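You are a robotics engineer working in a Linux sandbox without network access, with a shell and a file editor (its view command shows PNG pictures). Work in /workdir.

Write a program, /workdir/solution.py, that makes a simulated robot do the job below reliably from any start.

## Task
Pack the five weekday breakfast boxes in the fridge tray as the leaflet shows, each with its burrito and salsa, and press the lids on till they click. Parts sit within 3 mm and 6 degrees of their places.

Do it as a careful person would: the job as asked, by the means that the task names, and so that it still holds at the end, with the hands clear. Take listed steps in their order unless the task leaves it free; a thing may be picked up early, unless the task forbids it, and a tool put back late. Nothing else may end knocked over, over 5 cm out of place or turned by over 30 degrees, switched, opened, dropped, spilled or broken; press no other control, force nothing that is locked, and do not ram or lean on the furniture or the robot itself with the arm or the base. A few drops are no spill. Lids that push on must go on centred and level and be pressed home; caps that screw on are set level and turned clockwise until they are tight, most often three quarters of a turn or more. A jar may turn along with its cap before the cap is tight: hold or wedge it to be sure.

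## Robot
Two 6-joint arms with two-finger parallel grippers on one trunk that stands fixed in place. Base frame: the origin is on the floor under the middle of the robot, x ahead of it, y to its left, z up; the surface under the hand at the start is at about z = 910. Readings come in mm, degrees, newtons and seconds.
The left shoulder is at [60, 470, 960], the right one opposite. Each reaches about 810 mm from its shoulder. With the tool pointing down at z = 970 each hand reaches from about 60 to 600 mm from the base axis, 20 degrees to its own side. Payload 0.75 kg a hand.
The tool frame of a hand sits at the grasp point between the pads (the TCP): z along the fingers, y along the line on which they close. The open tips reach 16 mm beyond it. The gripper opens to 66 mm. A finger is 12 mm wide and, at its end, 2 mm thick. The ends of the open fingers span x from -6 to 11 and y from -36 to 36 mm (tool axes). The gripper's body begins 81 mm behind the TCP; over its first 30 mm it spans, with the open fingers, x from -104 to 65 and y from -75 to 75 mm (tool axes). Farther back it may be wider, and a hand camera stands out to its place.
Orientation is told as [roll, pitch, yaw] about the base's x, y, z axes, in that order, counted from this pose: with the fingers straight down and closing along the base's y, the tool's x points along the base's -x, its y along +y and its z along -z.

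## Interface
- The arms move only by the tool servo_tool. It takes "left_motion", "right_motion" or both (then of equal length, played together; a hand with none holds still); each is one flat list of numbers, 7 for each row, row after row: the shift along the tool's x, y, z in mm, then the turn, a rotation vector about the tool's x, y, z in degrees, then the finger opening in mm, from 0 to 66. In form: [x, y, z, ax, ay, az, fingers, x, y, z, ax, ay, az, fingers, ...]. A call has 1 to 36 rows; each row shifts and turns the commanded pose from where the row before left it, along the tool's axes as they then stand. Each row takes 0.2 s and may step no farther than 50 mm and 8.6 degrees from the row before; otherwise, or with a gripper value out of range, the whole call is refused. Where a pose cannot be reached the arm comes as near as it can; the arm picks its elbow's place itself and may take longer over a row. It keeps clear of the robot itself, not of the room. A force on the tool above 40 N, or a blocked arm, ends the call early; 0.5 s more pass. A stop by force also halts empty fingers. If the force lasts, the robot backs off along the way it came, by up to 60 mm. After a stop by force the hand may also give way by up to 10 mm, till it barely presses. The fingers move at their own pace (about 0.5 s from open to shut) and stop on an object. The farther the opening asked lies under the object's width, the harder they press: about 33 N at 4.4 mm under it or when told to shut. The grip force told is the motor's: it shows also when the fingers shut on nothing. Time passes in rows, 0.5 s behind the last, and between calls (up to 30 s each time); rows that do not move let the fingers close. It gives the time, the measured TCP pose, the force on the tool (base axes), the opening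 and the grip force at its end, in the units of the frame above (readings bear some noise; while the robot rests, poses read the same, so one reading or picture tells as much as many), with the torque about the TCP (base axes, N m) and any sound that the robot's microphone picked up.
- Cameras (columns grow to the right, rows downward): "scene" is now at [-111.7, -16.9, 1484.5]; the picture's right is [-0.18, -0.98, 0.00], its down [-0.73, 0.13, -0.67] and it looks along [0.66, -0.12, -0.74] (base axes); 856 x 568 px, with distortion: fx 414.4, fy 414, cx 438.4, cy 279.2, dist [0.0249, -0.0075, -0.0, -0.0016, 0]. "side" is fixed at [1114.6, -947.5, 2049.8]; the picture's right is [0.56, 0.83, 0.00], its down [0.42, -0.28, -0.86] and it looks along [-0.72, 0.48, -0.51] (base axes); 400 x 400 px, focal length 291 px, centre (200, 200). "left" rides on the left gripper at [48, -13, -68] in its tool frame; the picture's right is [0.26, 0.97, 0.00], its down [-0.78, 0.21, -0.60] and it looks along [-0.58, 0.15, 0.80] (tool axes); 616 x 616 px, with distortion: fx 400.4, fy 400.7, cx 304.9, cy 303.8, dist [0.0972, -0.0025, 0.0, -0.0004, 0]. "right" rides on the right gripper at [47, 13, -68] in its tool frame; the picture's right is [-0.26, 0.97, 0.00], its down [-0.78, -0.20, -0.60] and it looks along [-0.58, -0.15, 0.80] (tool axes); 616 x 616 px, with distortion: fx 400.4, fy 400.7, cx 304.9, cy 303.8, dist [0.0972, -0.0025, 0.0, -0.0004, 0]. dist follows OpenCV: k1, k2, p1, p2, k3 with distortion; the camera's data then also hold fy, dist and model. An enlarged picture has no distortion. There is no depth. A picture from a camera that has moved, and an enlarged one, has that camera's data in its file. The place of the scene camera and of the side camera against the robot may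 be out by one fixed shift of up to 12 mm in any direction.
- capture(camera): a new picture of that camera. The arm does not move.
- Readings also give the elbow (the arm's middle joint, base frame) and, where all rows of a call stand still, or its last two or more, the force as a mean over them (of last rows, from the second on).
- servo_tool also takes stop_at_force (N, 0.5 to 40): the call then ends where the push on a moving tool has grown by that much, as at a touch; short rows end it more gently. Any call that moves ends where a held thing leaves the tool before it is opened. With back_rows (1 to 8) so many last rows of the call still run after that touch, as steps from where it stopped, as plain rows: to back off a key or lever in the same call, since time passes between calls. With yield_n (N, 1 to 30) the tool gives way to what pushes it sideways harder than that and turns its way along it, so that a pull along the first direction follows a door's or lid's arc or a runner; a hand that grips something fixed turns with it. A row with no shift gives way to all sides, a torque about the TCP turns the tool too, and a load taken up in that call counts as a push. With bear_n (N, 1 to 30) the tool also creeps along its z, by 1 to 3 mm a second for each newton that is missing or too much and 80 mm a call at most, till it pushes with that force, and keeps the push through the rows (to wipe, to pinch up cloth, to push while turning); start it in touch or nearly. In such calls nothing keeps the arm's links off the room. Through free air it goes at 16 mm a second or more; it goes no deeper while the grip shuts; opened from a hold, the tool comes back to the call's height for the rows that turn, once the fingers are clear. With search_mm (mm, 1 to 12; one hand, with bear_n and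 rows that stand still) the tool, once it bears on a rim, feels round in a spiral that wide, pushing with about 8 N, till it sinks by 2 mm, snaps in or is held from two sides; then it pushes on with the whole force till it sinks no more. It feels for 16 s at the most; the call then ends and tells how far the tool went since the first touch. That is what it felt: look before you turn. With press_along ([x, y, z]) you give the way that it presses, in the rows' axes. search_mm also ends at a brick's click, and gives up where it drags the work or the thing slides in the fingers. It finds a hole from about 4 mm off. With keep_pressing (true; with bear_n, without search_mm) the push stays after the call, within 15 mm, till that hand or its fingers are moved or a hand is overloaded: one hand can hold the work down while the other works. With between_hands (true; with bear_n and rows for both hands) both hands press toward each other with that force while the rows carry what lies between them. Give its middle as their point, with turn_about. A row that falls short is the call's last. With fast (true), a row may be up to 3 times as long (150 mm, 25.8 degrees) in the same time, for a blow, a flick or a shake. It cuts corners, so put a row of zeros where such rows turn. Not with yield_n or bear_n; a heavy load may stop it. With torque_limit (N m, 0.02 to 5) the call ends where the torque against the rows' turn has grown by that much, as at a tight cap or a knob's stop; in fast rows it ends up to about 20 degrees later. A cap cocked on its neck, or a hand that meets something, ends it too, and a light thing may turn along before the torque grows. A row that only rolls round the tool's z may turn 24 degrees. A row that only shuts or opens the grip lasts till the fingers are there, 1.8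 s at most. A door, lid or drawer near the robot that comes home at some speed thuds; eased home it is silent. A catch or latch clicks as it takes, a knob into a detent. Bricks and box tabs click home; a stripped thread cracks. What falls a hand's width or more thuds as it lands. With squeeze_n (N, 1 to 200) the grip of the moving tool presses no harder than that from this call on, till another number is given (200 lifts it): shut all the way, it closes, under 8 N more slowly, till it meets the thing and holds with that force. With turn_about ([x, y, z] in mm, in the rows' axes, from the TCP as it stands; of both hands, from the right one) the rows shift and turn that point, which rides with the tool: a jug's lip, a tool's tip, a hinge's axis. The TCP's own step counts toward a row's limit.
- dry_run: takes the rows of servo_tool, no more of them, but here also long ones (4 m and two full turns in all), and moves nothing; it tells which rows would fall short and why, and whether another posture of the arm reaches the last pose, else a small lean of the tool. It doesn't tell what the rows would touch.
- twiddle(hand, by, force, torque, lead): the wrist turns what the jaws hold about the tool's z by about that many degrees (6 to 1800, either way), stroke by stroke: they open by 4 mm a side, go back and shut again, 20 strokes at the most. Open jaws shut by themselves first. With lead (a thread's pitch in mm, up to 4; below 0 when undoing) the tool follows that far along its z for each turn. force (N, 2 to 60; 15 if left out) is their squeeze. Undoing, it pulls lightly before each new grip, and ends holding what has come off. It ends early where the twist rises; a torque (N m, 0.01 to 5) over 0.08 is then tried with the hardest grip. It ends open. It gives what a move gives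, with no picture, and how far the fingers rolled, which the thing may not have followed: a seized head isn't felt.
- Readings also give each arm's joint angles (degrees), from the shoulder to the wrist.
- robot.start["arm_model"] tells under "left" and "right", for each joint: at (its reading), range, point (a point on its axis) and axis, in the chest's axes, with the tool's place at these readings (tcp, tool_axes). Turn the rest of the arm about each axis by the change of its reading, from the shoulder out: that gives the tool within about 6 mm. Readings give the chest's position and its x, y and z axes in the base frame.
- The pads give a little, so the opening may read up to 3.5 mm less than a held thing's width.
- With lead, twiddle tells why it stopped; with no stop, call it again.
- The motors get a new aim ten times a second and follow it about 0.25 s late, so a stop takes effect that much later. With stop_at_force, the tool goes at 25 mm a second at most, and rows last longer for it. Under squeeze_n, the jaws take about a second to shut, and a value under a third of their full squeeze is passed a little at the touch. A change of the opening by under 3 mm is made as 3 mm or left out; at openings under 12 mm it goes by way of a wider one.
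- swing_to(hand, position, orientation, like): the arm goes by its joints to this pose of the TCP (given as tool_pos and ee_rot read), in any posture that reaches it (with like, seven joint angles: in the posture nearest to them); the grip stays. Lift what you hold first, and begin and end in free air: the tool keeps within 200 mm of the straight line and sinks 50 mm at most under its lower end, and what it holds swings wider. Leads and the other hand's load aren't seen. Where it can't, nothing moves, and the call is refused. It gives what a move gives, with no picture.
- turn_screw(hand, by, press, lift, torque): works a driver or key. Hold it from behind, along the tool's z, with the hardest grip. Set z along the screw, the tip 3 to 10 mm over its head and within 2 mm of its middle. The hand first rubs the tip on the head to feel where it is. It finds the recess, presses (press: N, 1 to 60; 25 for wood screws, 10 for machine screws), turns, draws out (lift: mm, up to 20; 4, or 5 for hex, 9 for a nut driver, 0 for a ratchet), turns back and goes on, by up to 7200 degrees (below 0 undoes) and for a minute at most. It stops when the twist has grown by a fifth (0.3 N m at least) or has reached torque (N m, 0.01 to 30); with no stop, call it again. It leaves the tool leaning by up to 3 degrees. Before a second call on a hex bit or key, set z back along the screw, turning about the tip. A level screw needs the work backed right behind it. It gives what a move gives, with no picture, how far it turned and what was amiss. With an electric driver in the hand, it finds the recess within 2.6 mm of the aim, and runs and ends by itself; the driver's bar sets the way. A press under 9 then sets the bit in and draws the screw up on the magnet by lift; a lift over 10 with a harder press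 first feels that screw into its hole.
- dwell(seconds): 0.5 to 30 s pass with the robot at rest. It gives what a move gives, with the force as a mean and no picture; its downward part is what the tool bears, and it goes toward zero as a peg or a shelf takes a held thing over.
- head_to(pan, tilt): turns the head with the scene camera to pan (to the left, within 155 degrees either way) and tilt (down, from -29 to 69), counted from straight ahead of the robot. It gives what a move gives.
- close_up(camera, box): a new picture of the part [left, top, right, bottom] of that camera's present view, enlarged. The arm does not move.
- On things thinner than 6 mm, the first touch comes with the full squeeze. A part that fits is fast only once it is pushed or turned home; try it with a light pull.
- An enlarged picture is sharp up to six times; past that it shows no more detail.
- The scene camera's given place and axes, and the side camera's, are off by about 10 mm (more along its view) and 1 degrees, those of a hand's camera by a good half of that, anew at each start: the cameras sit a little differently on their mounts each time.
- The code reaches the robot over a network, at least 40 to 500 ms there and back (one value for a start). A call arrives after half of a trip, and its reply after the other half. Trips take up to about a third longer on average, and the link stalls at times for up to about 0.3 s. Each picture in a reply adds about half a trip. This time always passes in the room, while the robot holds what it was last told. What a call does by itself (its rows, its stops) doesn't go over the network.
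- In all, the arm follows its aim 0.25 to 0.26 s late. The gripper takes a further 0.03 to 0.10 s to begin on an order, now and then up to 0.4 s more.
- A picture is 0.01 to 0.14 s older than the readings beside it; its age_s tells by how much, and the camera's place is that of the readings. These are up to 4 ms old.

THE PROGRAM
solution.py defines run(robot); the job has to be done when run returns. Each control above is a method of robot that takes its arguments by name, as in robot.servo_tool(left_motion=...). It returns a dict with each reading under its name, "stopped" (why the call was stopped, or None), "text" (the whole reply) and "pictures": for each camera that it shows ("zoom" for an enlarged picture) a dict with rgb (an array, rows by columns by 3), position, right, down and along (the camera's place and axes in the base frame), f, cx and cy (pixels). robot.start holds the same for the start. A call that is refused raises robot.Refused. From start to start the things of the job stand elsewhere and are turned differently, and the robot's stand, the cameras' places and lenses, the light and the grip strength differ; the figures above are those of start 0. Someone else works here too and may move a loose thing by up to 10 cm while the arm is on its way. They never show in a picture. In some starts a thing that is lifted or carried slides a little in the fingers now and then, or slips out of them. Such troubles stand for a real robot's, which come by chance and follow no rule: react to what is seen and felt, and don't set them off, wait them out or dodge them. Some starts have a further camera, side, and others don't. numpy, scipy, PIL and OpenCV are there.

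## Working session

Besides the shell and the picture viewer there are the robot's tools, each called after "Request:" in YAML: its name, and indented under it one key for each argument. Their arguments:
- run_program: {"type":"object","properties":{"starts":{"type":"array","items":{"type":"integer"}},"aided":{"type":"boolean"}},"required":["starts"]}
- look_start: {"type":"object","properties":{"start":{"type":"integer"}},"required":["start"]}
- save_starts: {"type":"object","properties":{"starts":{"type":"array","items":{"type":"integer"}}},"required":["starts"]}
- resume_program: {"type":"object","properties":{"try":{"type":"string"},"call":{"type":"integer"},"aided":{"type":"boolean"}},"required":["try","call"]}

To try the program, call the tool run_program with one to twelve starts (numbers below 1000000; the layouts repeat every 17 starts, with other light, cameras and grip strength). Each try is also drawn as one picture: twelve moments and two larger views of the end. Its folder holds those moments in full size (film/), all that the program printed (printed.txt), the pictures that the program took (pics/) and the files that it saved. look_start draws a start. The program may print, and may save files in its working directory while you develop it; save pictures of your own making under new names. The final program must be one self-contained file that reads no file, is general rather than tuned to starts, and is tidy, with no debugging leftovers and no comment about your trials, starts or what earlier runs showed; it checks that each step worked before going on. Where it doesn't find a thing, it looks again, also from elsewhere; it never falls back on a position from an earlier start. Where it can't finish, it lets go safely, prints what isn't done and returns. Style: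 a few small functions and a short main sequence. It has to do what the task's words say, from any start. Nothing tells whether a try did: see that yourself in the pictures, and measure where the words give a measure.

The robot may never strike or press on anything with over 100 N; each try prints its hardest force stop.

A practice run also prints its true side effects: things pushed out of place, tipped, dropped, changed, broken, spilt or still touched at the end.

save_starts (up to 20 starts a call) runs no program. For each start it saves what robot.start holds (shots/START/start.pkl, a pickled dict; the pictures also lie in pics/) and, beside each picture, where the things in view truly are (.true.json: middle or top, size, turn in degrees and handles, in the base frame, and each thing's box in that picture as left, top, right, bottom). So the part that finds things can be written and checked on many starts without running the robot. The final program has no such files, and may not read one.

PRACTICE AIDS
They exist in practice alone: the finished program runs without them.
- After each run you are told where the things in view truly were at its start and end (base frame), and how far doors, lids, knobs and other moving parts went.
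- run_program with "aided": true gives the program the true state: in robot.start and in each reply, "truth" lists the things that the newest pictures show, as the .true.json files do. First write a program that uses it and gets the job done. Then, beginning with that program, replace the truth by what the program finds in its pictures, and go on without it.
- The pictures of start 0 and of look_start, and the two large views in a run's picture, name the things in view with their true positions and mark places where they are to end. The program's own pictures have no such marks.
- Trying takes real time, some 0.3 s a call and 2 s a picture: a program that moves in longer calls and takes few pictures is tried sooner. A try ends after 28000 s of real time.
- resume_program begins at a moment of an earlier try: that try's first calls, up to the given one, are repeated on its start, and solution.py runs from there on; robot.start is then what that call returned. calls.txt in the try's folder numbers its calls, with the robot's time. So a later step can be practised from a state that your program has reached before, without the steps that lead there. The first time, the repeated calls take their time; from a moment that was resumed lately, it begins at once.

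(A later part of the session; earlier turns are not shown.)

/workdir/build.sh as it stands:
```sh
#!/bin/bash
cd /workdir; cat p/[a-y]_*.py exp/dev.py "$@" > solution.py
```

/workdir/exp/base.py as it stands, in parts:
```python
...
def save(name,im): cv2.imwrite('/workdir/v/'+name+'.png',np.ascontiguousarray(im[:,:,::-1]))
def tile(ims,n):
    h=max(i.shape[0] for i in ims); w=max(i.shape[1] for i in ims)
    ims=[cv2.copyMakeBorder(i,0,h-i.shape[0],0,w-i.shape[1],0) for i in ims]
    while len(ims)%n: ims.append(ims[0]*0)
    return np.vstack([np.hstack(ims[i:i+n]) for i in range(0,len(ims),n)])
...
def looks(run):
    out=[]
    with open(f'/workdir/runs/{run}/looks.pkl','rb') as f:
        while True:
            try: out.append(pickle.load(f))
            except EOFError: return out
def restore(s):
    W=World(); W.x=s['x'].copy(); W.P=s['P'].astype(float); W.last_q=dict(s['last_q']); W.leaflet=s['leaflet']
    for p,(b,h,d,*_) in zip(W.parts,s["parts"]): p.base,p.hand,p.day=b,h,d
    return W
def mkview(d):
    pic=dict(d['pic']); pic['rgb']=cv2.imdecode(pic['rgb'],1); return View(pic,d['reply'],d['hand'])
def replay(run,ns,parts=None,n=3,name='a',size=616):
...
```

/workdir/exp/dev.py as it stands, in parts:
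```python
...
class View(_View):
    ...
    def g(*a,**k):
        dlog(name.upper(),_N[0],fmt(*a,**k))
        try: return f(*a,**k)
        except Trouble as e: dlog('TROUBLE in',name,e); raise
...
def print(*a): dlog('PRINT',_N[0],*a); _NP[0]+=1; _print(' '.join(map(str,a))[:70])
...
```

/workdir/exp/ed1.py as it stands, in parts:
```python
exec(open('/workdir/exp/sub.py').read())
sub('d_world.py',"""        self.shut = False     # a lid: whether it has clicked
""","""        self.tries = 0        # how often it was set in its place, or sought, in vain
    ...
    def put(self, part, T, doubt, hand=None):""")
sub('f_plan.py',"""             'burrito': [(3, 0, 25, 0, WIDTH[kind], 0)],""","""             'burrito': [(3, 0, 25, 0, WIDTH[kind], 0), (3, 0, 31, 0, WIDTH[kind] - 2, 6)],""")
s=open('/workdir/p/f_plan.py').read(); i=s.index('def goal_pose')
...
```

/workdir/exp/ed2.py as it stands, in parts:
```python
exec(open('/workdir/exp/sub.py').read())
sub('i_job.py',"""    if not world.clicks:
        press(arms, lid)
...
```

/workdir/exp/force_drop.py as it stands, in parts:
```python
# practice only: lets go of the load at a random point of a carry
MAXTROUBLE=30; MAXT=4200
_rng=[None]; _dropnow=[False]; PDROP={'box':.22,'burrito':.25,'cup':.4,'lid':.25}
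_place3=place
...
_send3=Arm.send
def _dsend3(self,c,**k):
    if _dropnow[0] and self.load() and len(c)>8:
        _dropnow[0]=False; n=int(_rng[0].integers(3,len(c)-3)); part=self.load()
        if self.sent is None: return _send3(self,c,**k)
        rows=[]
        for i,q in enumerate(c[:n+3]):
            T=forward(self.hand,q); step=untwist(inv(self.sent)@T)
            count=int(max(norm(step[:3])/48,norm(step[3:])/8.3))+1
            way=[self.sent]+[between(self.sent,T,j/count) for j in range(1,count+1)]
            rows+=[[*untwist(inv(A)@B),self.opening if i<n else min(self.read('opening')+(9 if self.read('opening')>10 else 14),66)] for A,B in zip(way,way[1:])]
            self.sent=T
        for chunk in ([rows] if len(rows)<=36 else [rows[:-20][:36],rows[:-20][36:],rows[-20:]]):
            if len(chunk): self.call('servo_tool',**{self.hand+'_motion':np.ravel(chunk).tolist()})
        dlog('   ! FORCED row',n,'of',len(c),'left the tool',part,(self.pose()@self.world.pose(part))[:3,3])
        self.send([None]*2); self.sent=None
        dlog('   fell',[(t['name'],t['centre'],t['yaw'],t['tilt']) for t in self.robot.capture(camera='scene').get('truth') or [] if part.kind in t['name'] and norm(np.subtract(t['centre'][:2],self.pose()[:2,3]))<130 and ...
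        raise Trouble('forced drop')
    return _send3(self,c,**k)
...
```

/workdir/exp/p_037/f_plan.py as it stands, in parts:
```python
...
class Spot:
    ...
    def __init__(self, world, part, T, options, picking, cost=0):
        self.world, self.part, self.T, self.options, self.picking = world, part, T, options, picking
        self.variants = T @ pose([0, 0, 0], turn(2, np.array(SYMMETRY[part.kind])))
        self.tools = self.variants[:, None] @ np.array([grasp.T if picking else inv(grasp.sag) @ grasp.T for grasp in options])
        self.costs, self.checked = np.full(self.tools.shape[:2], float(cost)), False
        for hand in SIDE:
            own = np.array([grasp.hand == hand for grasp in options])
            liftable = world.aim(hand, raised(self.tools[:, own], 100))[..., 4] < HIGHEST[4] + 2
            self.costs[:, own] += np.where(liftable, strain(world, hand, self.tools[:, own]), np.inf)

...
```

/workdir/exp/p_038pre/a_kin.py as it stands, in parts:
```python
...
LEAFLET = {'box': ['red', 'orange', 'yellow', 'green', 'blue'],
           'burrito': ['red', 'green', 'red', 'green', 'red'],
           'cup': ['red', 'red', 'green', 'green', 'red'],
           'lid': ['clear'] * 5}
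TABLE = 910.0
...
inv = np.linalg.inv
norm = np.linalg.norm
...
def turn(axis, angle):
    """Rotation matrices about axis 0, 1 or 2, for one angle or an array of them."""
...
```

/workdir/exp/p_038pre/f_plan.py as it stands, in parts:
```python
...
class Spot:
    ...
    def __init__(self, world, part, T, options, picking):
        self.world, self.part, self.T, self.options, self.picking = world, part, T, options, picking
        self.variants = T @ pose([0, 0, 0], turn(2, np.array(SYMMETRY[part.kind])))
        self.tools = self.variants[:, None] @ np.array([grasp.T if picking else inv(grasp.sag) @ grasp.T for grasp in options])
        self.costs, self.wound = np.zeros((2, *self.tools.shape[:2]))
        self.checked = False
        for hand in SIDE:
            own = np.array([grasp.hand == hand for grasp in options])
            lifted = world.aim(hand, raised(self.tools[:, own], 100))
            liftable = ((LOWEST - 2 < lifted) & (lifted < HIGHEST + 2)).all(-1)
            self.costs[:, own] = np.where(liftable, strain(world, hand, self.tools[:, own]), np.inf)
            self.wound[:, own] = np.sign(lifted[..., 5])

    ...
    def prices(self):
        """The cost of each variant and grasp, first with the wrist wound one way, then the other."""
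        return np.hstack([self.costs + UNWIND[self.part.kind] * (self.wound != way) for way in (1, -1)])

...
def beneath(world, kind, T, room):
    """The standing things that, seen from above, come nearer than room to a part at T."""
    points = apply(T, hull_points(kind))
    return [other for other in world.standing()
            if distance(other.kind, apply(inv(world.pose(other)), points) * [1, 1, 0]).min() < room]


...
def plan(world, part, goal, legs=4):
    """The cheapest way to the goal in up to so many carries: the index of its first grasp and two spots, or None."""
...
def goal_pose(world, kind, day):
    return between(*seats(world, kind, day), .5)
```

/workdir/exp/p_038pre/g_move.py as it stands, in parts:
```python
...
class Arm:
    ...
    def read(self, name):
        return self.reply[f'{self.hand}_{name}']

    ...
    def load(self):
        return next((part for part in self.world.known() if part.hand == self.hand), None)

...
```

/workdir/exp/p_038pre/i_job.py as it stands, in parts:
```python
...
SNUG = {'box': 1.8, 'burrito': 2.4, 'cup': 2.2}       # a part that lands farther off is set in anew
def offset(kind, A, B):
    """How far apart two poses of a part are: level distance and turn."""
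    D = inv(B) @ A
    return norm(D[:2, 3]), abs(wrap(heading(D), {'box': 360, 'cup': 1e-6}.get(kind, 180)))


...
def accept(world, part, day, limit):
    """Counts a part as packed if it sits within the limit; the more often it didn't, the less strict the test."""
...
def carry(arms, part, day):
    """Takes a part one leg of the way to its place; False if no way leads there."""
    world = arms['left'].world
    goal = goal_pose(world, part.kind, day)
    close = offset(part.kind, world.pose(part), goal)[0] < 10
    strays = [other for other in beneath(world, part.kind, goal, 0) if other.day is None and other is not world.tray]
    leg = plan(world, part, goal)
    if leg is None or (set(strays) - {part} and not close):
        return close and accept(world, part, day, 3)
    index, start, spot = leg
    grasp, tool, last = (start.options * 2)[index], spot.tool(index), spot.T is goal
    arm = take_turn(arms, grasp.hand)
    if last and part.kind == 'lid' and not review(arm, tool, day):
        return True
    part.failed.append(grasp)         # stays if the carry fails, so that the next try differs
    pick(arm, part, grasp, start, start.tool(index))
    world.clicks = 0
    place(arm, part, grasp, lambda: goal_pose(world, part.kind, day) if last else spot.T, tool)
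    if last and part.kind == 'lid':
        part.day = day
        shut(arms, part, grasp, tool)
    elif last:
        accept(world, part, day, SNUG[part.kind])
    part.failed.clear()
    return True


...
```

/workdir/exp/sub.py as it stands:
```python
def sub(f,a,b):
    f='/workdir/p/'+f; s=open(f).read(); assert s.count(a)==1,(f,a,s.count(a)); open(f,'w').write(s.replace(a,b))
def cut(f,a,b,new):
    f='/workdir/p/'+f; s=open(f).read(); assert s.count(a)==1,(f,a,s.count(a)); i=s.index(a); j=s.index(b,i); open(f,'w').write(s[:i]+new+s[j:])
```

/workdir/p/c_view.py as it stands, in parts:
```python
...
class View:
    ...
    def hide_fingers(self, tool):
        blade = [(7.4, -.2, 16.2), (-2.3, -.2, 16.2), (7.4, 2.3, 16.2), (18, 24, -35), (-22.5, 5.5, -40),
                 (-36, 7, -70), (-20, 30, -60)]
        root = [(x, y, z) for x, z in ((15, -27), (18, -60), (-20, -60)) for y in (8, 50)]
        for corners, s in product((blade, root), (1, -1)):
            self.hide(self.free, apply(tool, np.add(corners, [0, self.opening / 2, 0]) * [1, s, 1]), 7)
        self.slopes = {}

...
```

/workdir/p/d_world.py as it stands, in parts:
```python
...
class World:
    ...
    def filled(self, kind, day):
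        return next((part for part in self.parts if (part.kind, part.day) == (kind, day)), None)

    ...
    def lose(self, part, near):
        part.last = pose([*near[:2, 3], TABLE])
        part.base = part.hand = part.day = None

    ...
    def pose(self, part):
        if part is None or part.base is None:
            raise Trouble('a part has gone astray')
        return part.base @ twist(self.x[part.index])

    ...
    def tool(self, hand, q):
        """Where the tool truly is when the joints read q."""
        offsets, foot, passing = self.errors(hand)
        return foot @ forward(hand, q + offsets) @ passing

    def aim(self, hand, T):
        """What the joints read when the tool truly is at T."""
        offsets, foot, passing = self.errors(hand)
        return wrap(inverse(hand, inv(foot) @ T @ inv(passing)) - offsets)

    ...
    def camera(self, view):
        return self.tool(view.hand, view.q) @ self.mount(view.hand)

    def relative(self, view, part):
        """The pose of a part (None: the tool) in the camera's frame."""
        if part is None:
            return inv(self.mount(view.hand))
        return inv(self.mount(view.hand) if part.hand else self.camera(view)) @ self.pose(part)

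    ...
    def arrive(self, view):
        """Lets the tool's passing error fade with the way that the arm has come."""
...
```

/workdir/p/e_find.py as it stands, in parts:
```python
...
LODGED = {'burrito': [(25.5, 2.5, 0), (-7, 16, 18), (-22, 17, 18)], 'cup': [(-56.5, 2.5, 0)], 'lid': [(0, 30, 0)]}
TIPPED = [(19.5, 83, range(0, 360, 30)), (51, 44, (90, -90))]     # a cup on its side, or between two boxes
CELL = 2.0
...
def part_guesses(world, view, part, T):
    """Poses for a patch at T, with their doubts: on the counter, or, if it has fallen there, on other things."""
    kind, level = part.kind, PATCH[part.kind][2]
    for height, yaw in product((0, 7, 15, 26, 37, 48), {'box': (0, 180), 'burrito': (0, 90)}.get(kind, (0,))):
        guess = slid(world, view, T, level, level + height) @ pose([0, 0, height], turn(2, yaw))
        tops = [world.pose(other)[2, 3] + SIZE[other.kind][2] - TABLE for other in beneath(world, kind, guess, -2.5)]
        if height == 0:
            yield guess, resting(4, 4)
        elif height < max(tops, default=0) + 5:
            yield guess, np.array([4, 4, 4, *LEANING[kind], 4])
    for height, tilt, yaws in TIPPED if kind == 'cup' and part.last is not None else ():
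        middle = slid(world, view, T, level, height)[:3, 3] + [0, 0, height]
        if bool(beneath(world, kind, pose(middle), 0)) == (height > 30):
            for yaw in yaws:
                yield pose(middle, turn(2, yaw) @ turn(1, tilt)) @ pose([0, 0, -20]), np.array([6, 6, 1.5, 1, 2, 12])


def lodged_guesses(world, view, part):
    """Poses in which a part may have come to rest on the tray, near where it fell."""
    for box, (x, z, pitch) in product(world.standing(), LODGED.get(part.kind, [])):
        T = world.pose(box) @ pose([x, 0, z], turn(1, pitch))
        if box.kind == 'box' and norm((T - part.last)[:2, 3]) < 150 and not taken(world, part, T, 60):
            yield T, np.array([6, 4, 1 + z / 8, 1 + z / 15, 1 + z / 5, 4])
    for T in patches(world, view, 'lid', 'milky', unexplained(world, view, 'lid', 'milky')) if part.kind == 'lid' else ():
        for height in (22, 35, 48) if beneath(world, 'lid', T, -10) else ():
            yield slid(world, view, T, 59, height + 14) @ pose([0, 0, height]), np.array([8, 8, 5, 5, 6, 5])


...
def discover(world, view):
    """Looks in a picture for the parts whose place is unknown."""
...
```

View /workdir/v/a.png

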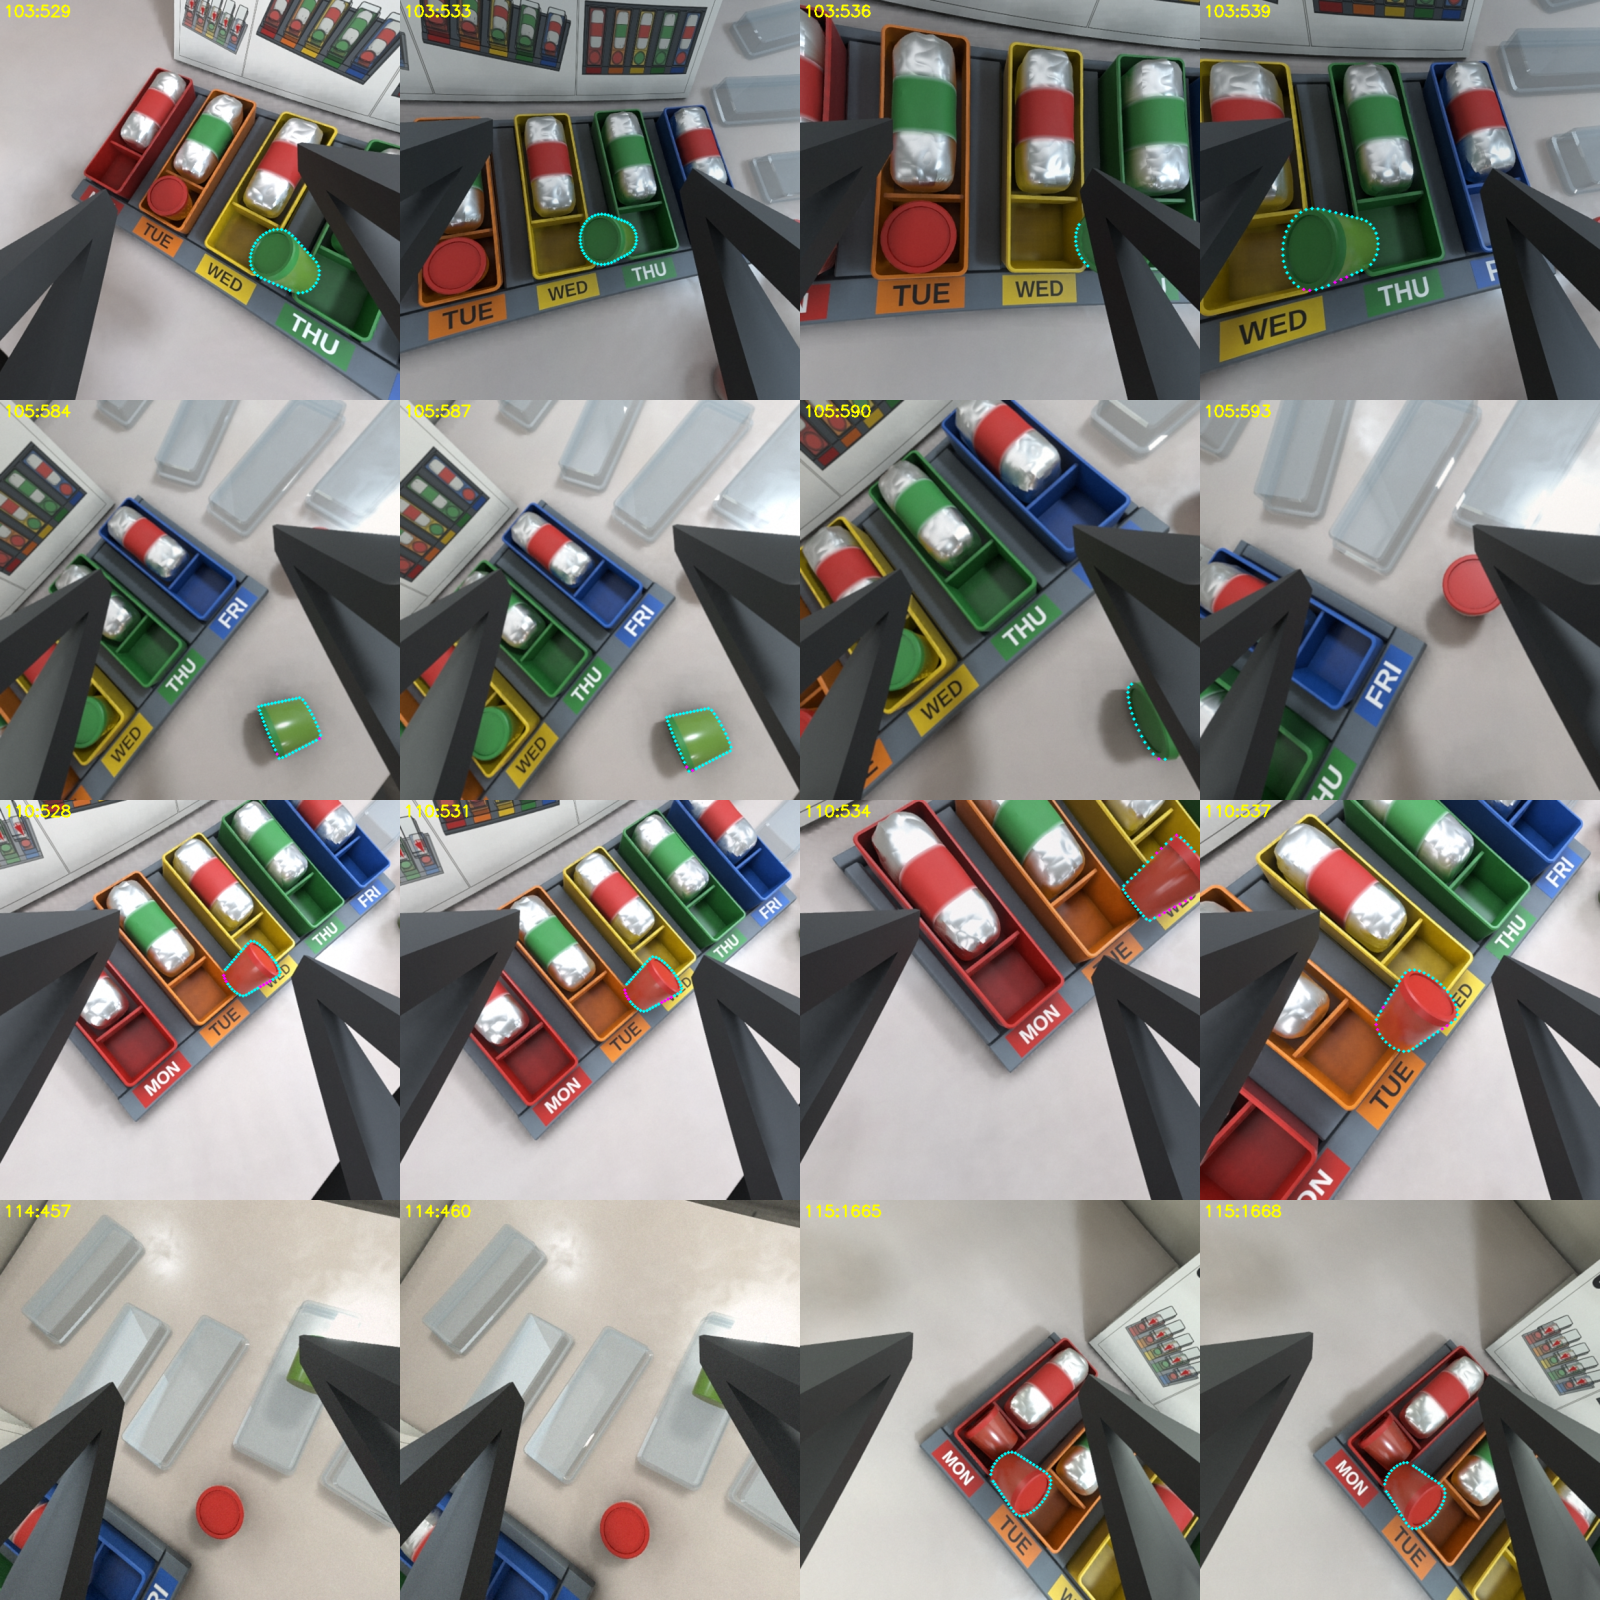

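```bash
cd /workdir; cat > /tmp/e.py <<'E'
exec(open('exp/sub.py').read())
sub('e_find.py',"TIPPED = [(19.5, 83, range(0, 360, 30)), (51, 44, (90, -90))]     # a cup on its side, or between two boxes",
"""# How a cup comes to lie on the counter, on other things or between two boxes: height, tilt and yaws.
TIPPED = [(20, 83, range(0, 360, 30)), (50, 83, range(0, 360, 30)), (51, 44, (90, -90))]""")
sub('e_find.py',"""            for yaw in yaws:
                yield pose(middle, turn(2, yaw) @ turn(1, tilt)) @ pose([0, 0, -20]), np.array([6, 6, 1.5, 1, 2, 12])
""","""            for R in turn(2, np.array(yaws)) @ turn(1, tilt):
                yield pose(middle, R) @ pose([0, 0, -20]), np.array([6, 6, height / 25, 1, 1, 12])
""")
sub('d_world.py',"part.last = pose([*near[:2, 3], TABLE])","part.last = pose([*near[:2, 3].clip((320, -500), (800, 500)), TABLE])")
sub('f_plan.py',"""        self.costs, self.wound = np.zeros((2, *self.tools.shape[:2]))
        self.checked = False
""","""        slant = abs(self.tools[..., 2, 1] - [grasp.T[2, 1] for grasp in options])    # the fingers come down upright
        self.costs, self.wound, self.checked = np.where(slant < .45, (slant / .15) ** 2, np.inf), 0 * slant, False
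""")
sub('f_plan.py',"self.costs[:, own] = np.where(liftable","self.costs[:, own] += np.where(liftable")
sub('i_job.py',"""    close = offset(part.kind, world.pose(part), goal)[0] < 10
""","""    close = offset(part.kind, world.pose(part), goal)[0] < 10
    fell_in = part.failed and part.kind != 'lid' and norm((world.pose(part) - goal)[:3, 3]) < 4
    if fell_in and accept(world, part, day, SNUG[part.kind]):
        return True
""")
E
python3 /tmp/e.py
cat >> exp/refind.py <<'E'
E
sed -i 's/^save(.a.,tile(ims,int/#&/' exp/refind.py; cat >> exp/refind.py <<'E'
    for p in lost:
        if p.base is None: continue
        days=[d for d in range(5) if LEAFLET[p.kind][d]==p.hue and not W.filled(p.kind,d) and W.filled('box',d)]
        for day in days[:1]:
            t=time.time(); leg=plan(W,p,goal_pose(W,p.kind,day))
            if leg is None: print('   no plan'); continue
            i,s,e=leg; g=(s.options*2)[i]; T=s.tool(i); print('   plan',g.hand,'cost %.1f'%s.prices().min(0)[i],'tool z',T[:3,2],'y',T[:3,1],'q',W.aim(g.hand,T).round(),'to',e.T[:3,3].round(),'%.1fs'%(time.time()-t))
save('a',tile(ims,int(os.environ.get('N',4))))
E
python3 exp/refind.py 103:510:1 105:567:1 110:509:1 114:437:5 115:1644:1 106:489:1 106:953:1 111:343:1 111:758:1 107:837:1 114:1746:1 117:609:1
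```

```text
103 529 green cup c=[491, -15, 959] yaw 91 tilt 44 m 1.00/47 ([495.0, -15.0, 961.0], -47.0, 44) 3.1s
   plan left cost 7.3 tool z [ 0.18 -0.43 -0.88] y [ 0.87 -0.35  0.35] q [ 44.  43.  43.  12.  67. -70.] to [494.  27. 919.] 0.1s
105 584 green cup c=[353, -199, 929] yaw 58 tilt 84 m 1.00/48 ([355.0, -196.0, 930.0], 151.0, 83) 2.0s
   no plan
110 528 red cup c=[495, 76, 960] yaw -90 tilt 43 m 0.85/47 ([488.0, 79.0, 961.0], -80.0, 44) 2.3s
   plan left cost 3.1 tool z [ 0.28 -0.17 -0.95] y [-0.94 -0.26 -0.23] q [ 45.  37.  52.  -8.  76. 149.] to [509. 206. 918.] 0.1s
114 457 0.8s
114 460 0.8s
114 463 0.8s
114 466 green cup c=[430, -401, 958] yaw -91 tilt 83 m 0.87/39 ([436.0, -394.0, 958.0], 155.0, 83) 2.2s
114 470 green cup c=[430, -401, 958] yaw -91 tilt 83 m 0.00/0 ([436.0, -394.0, 958.0], 155.0, 83) 0.4s
   plan right cost 0.0 tool z [-0.01  0.74 -0.67] y [-1.   -0.01  0.  ] q [ -15.   11.  106.   46.   80. -120.] to [500. -54. 919.] 0.1s
115 1665 red cup c=[488, 189, 960] yaw -91 tilt 44 m 1.00/47 ([487.0, 186.0, 960.0], 41.0, 47) 2.3s
   plan left cost 0.4 tool z [ 0.   -0.03 -1.  ] y [-1.    0.01 -0.  ] q [ 32.  33.  56.   6.  91. 128.] to [496. 233. 919.] 0.1s
106 508 red burrito c=[563, 87, 952] yaw 7 tilt 21 m 0.91/64 ([563.0, 94.0, 953.0], -83.0, 72) 1.0s
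   plan left cost 1.8 tool z [ 0.56  0.08 -0.82] y [ 0.12 -0.99 -0.01] q [  45.   45.   44.  -29.   73. -125.] to [581.  91. 918.] 0.0s
106 971 red burrito c=[564, -84, 949] yaw 1 tilt 18 m 0.97/62 ([564.0, -78.0, 953.0], -88.0, 71) 1.5s
   plan right cost 1.2 tool z [ 0.54  0.01 -0.84] y [ 0.02 -1.    0.  ] q [  44.   42.   50.  -21.   63. -131.] to [350.   0. 910.] 0.6s
111 362 red burrito c=[580, -178, 951] yaw 9 tilt 20 m 1.00/64 ([576.0, -177.0, 953.0], -82.0, 72) 1.6s
   plan right cost 0.5 tool z [ 0.36  0.07 -0.93] y [ 0.15 -0.99 -0.02] q [  32.   36.   57.   -8.   68. -155.] to [385. -80. 910.] 0.5s
111 778 clear lid c=[538, -242, 970] yaw 82 tilt 2 m 0.98/62 4.8s
   plan right cost 0.0 tool z [ 0.09  0.76 -0.64] y [ 0.99 -0.14 -0.02] q [ 2. 23. 88. 54. 71. 80.] to [571.  -2. 943.] 0.2s
107 854 clear lid c=[568, -167, 947] yaw 167 tilt 13 m 0.87/94 4.8s
   plan right cost 2.5 tool z [ 0.5  -0.3  -0.81] y [-0.21 -0.95  0.22] q [  45.   37.   61.  -33.   74. -120.] to [550. -63. 943.] 0.1s
114 1768 clear lid c=[562, -66, 960] yaw 5 tilt 20 m 0.94/85 9.6s
   plan right cost 4.5 tool z [ 0.72  0.25 -0.64] y [ 0.04 -0.95 -0.32] q [ 52.  22.  90. -48.  30. -89.] to [558.  32. 943.] 0.2s
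117 625 red burrito c=[589, 99, 938] yaw 0 tilt 1 m 1.00/60 ([593.0, 95.0, 941.0], -90.0, 90) 1.9s
   plan left cost 1.0 tool z [ 0.66 -0.01 -0.75] y [ 0.   -1.    0.01] q [  42.   39.   60.  -30.   51. -119.] to [586.  95. 917.] 0.2s
```

```bash
cd /workdir; cat > /tmp/e.py <<'E'
exec(open('exp/sub.py').read())
sub('e_find.py',"if beneath(world, 'lid', T, -10) else ()","if world.tray in beneath(world, 'lid', T, -10) else ()")
sub('f_plan.py',"(slant / .15) ** 2","(slant / .12) ** 2")
E
python3 /tmp/e.py
cat > exp/falsepos.py <<'E'
exec(open('/workdir/exp/base.py').read())
rng=np.random.default_rng(int(sys.argv[1])); n=bad=0; T0=time.time()
for r in sys.argv[2:]:
    L=looks('034_start'+r); L=[d for d in L if not any(p[1] for p in d['world']['parts']) and all(p[0] is not None for p in d['world']['parts'])]
    for d in L:
        W=restore(d['world']); v=mkview(d); c=W.camera(v)
        if c[2,3]<1030 or norm(c[:2,3]-W.pose(W.tray)[:2,3])>260 or rng.random()>.5: continue
        kind=next((k for k in LEAFLET if not all(W.filled(k,i) for i in range(5))),None)
        if kind is None: continue
        p=rng.choice([q for q in W.parts if q.kind==kind and q.day is None]); T=W.pose(p); W.arrive(v); v.hide_fingers(W.relative(v,None))
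        W.lose(p,pose([*c[:2,3],0])); t=time.time(); discover(W,v); n+=1
        if p.base is not None:
            D=W.pose(p); e=norm((D-T)[:3,3]); tilt=np.degrees(np.arccos(D[2,2].clip(-1,1)))
            if e>4 or tilt>4: bad+=1; print(r,d['n'],p,'was',T[:3,3].round(),'found',D[:3,3].round(),'tilt %.0f'%tilt,'%.1fs'%(time.time()-t),flush=True)
print(n,bad,time.time()-T0)
E
python3 exp/falsepos.py 0 83 70 72 76 > /tmp/a.txt & python3 exp/falsepos.py 1 82 77 69 79 > /tmp/b.txt; wait; cat /tmp/a.txt /tmp/b.txt
```

```text
72 388 yellow box was [554. -80. 916.] found [531. -80. 911.] tilt 0 1.4s
62 1 99.87472224235535
64 0 99.01276183128357
```

```bash
cd /workdir; grep -n -B12 -A6 'look 388' runs/034_start72/log.txt | cut -c1-170; python3 - <<'E'
exec(open('/workdir/exp/base.py').read())
replay('034_start72',[388],['box'],1)
E
```

```text
303-  look 376 l t=908 
304-   load 376 1.00/30 held [ 0.4 -0.1  0.4  0.2 -0.3 -0.2] op 2.0
305-PLACE 376 yellow box [553.  -79.5 915.8] -1
306-  look 379 l t=924 gtra:0.98/53
307-   load 379 1.00/30 held [-0.1 -0.3 -0.2 -0.1  0.3 -0.1] op 2.0
308-   settle 379 0.3 n 0 d=587
309-   stroke 380 12 1.6 n 1 [-0.6  1.  -0.6 -0.6  1.3  0.6] F [5.1, -4.2, 0.8]
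310-  look 381 l t=928 gtra:1.00/51
311-   load 381 0.97/30 held [-0.1 -0.2 -0.3 -0.2  0.2 -0.1] op 2.0
312-   settle 383 0.5 n 2 d=587
313-   stroke 384 -0.5 0.8 n 1 [ 0.6 -0.2 -0.1  0.6 -0.4  0.1] F [4.1, -4.1, -1.3]
314-   fingers 385 16.0 -> 16.0 0.0 1.3s
315:  look 388 l t=940 gtra:1.00/167 obox:1.00/43 ybox:1.00/62 gbox:1.00/58 gbur:0.97/36 rcup:1.00/48
316-   result [ 0.7 -0.1  0.4 -0.4  0.1  0. ]
317-   ACCEPT yellow box 2 [ 0.7 -0.1  0.4  0. ] [ 0.7 -0.1  0.4  0. ]
318-ADVANCE 388
319-PICK 389 red burrito (352,149,909,2) L3/41
320-  look 392 l t=956 gtra:1.00/63 rbur:1.00/60
321-   settle 392 0.8 n 0 d=384
388 orange box None 1.00/43 [ 0.12 -0.26 -0.21  0.01 -0.03  0.01]
388 yellow box None 1.00/62 [ 0.27  0.08  0.46 -0.49  0.14 -0.01]
388 green box None 1.00/58 [ 0.09 -0.02  0.21 -0.12  0.15  0.06]
```

View /workdir/v/a.png

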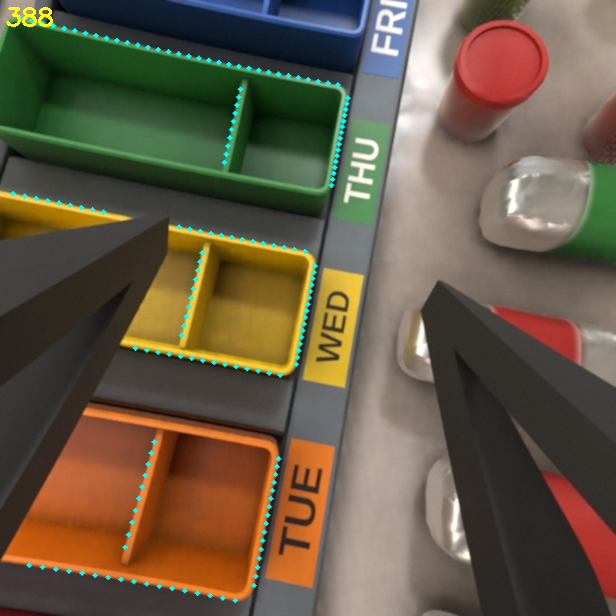

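```bash
cd /workdir; cp exp/force_drop.py exp/force_drop2.py; python3 - <<'E'
s=open('/workdir/exp/force_drop2.py').read()
s=s.replace("MAXTROUBLE=30; MAXT=4200","MAXTROUBLE=16; MAXT=3600").replace("PDROP={'box':.22,'burrito':.25,'cup':.4,'lid':.25}","PDROP={'box':0,'burrito':.14,'cup':.2,'lid':.17}")
s=s.replace("""        _dropnow[0]=False; n=int(_rng[0].integers(3,len(c)-3)); part=self.load()
        if self.sent is None: return _send3(self,c,**k)
""","""        _dropnow[0]=False; part=self.load()
        at=np.array([(inv(self.world.pose(self.world.tray))@self.world.tool(self.hand,q)@self.world.pose(part))[:2,3] for q in c[:-3]])
        over=np.flatnonzero((abs(at)<(110,220)).all(1)&(np.arange(len(at))>2))
        if self.sent is None or not len(over): return _send3(self,c,**k)
        n=int(_rng[0].choice(over))
""")
s=s.replace("""        for chunk in ([rows] if len(rows)<=36 else [rows[:-20][:36],rows[:-20][36:],rows[-20:]]):
""","""        for chunk in ([rows] if len(rows)<=36 else [rows[:-20][i:i+36] for i in range(0,len(rows)-20,36)]+[rows[-20:]]):
""")
open('/workdir/exp/force_drop2.py','w').write(s)
E
./build.sh exp/force_drop2.py; cat exp/smoke.py; (python3 exp/smoke.py 30; python3 exp/job_sim.py 0 8 9 10 12 > /tmp/a.txt) & python3 exp/job_sim.py 0 13 14 15 16 1 > /tmp/b.txt; wait; cat /tmp/a.txt /tmp/b.txt
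```

```text
# runs the built solution.py for a while on a kinematic stand-in that replays the pictures of a real try
import os,runpy,sys
exec(open('/workdir/exp/base.py').read()); exec(open('/workdir/exp/fake.py').read())
L=looks('017_start4'); os.makedirs('/tmp/smoke',exist_ok=True); os.chdir('/tmp/smoke')
class Stop(BaseException): pass
class F(Fake):
    n=0
    def capture(s,camera):
        s.n+=1
        if s.n>int(sys.argv[1]): raise Stop
        if camera not in SIDE: return s.reply()
        q=inverse(camera,s.T[camera]); d=min((d for d in L if d['hand']==camera),key=lambda d:norm(joints(d['reply'],camera)-q))
        pic=dict(d['pic']); pic['rgb']=cv2.imdecode(pic['rgb'],1); return dict(s.reply(),pictures={camera:pic})
    def dwell(s,seconds): return s.reply()
try: runpy.run_path('/workdir/solution.py')['run'](F(4))
except Stop: print('smoke ok')
smoke ok
8 box:L30/41 box:R-30/35 box:Lp-81/41 box:Lp81/41 box:L-30/35 box:Lp-81/28 box:L0/28 bur:R3/28 bur:R3/51 bur:L3/28 bur:L3/51 bur:L3/35 bur:L3/28 cup:L0/35 cup:L0/55 CLOSE2[25/29 [-9, 3, 61] at [533, 130, 963]] cup:L0/35 cup:R0/35 cup:R0/35 lid:R-30/28 lid:L-30/28 lid:R-30/28 lid:L-30/35 lid:R-60/51 lid:R-30/46 DRAG(795,-404,-103) lid:R-30/46 T=1183 clear 2 cpu 33
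9 box:L-15/35 box:R-45/46 box:L45/35 box:R-45/35 box:Lp81/35 box:Lp-81/51 box:L-60/35 box:L-15/35 bur:R3/20 bur:R3/35 bur:R3/41 bur:L-16/51 bur:L3/41 cup:R0/51 cup:R0/41 cup:R0/35 cup:R0/35 cup:R0/28 lid:R45/35 lid:L-30/35 lid:R-45/46 lid:R-30/41 lid:R-30/28 lid:R-30/28 T=1105 clear 4 cpu 30
10 box:L-15/35 box:R-45/41 box:L30/35 box:R-45/35 box:Lp81/41 box:R-30/35 box:L-60/35 box:L-15/35 bur:R3/28 bur:R3/28 bur:R3/41 bur:L3/20 bur:L3/55 bur:L3/41 cup:R0/51 cup:R0/41 cup:R0/35 cup:R0/35 cup:R0/28 lid:R-30/35 lid:L-30/35 lid:R-60/46 lid:R-30/35 DRAG(675,-382,109) CLOSE3[39/50 [-2, -2, 16] at [677, -279, 997]] lid:R-30/28 DRAG(812,-506,77) DRAG(693,-487,77) lid:R45/28 T=1180 clear 3 cpu 34
12 box:L15/41 box:R-30/35 box:Lp-81/41 box:Lp56/51 box:L-45/35 box:L0/35 box:L0/28 bur:R3/28 bur:R3/51 bur:L-16/51 bur:L3/35 bur:L3/28 cup:L0/35 cup:L0/46 cup:R0/41 cup:R0/35 cup:R0/35 lid:R-30/28 lid:L-30/28 lid:R-30/28 lid:L-30/35 lid:R-60/51 lid:R-30/41 DRAG(734,-378,-99) lid:R-30/35 T=1114 clear 4 cpu 31
13 box:L15/35 box:R-45/41 box:Lp-81/41 box:Lp81/41 box:L-30/35 box:Lp-81/35 box:L0/35 box:L0/28 bur:R3/35 bur:R3/51 bur:L3/41 bur:L3/35 bur:L3/28 cup:L0/41 cup:L0/51 cup:L0/35 cup:R0/35 cup:R0/35 lid:R-45/35 lid:L-30/35 lid:R-30/28 lid:L-30/35 lid:R-30/28 lid:L-30/35 lid:R-30/41 DRAG(705,-511,-104) lid:R45/41 T=1210 clear 4 cpu 27
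14 box:L-15/35 box:Rp-31/41 box:L45/35 box:R-45/35 box:Lp-81/46 box:L-60/35 box:L-15/35 bur:R3/20 bur:R3/28 bur:R3/41 bur:L3/55 bur:L3/41 cup:R0/51 cup:R0/41 cup:R0/35 cup:R0/35 cup:R0/28 lid:R60/41 lid:L-30/46 lid:R-60/46 lid:R-30/35 lid:R-30/46 CLOSE-6[4/47 [72, -32, 111] at [876, -499, 1022]] lid:R-30/28 T=969 clear -6 cpu 30
15 box:L-15/41 box:Rp-31/41 box:L45/35 box:R-45/35 box:Lp81/41 box:Lp-81/55 box:Lp-81/51 box:L-60/35 box:L-15/35 bur:R3/28 bur:R3/28 bur:R3/41 bur:L3/28 bur:L-7/55 bur:L3/41 cup:R0/51 cup:R0/41 cup:R0/35 cup:R0/35 cup:R0/28 lid:R-30/28 lid:L-30/35 lid:R-60/41 lid:R45/46 lid:R-30/28 DRAG(767,-409,-35) lid:R-30/28 T=1170 clear 4 cpu 35
16 box:L15/41 box:R-45/35 box:L30/46 box:R-15/35 box:L-45/35 box:Lp-81/46 box:L-60/35 box:L-15/35 bur:R3/20 bur:R3/28 bur:R3/41 bur:L3/55 bur:L3/41 cup:R0/51 cup:R0/35 cup:R0/35 cup:R0/35 cup:R0/28 lid:R-60/46 CLOSE-5[4/63 [94, 22, 134] at [875, -379, 1022]] lid:L-30/35 lid:R60/46 lid:L-30/46 lid:R-30/35 lid:R-30/28 lid:R-30/28 T=1056 clear -5 cpu 30
1 box:L-30/41 box:R-60/35 box:Lp-81/41 box:Lp-56/41 box:Lp-31/41 box:L0/28 bur:R3/35 bur:R-7/46 bur:L3/55 bur:L3/35 bur:L3/28 cup:L0/35 cup:R0/51 cup:R0/41 cup:R0/35 cup:R0/35 lid:R-30/46 lid:L-30/28 lid:R-60/46 lid:L-30/20 lid:R-60/51 lid:R-30/35 DRAG(725,-530,-97) lid:R45/35 T=1034 clear 4 cpu 28
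```

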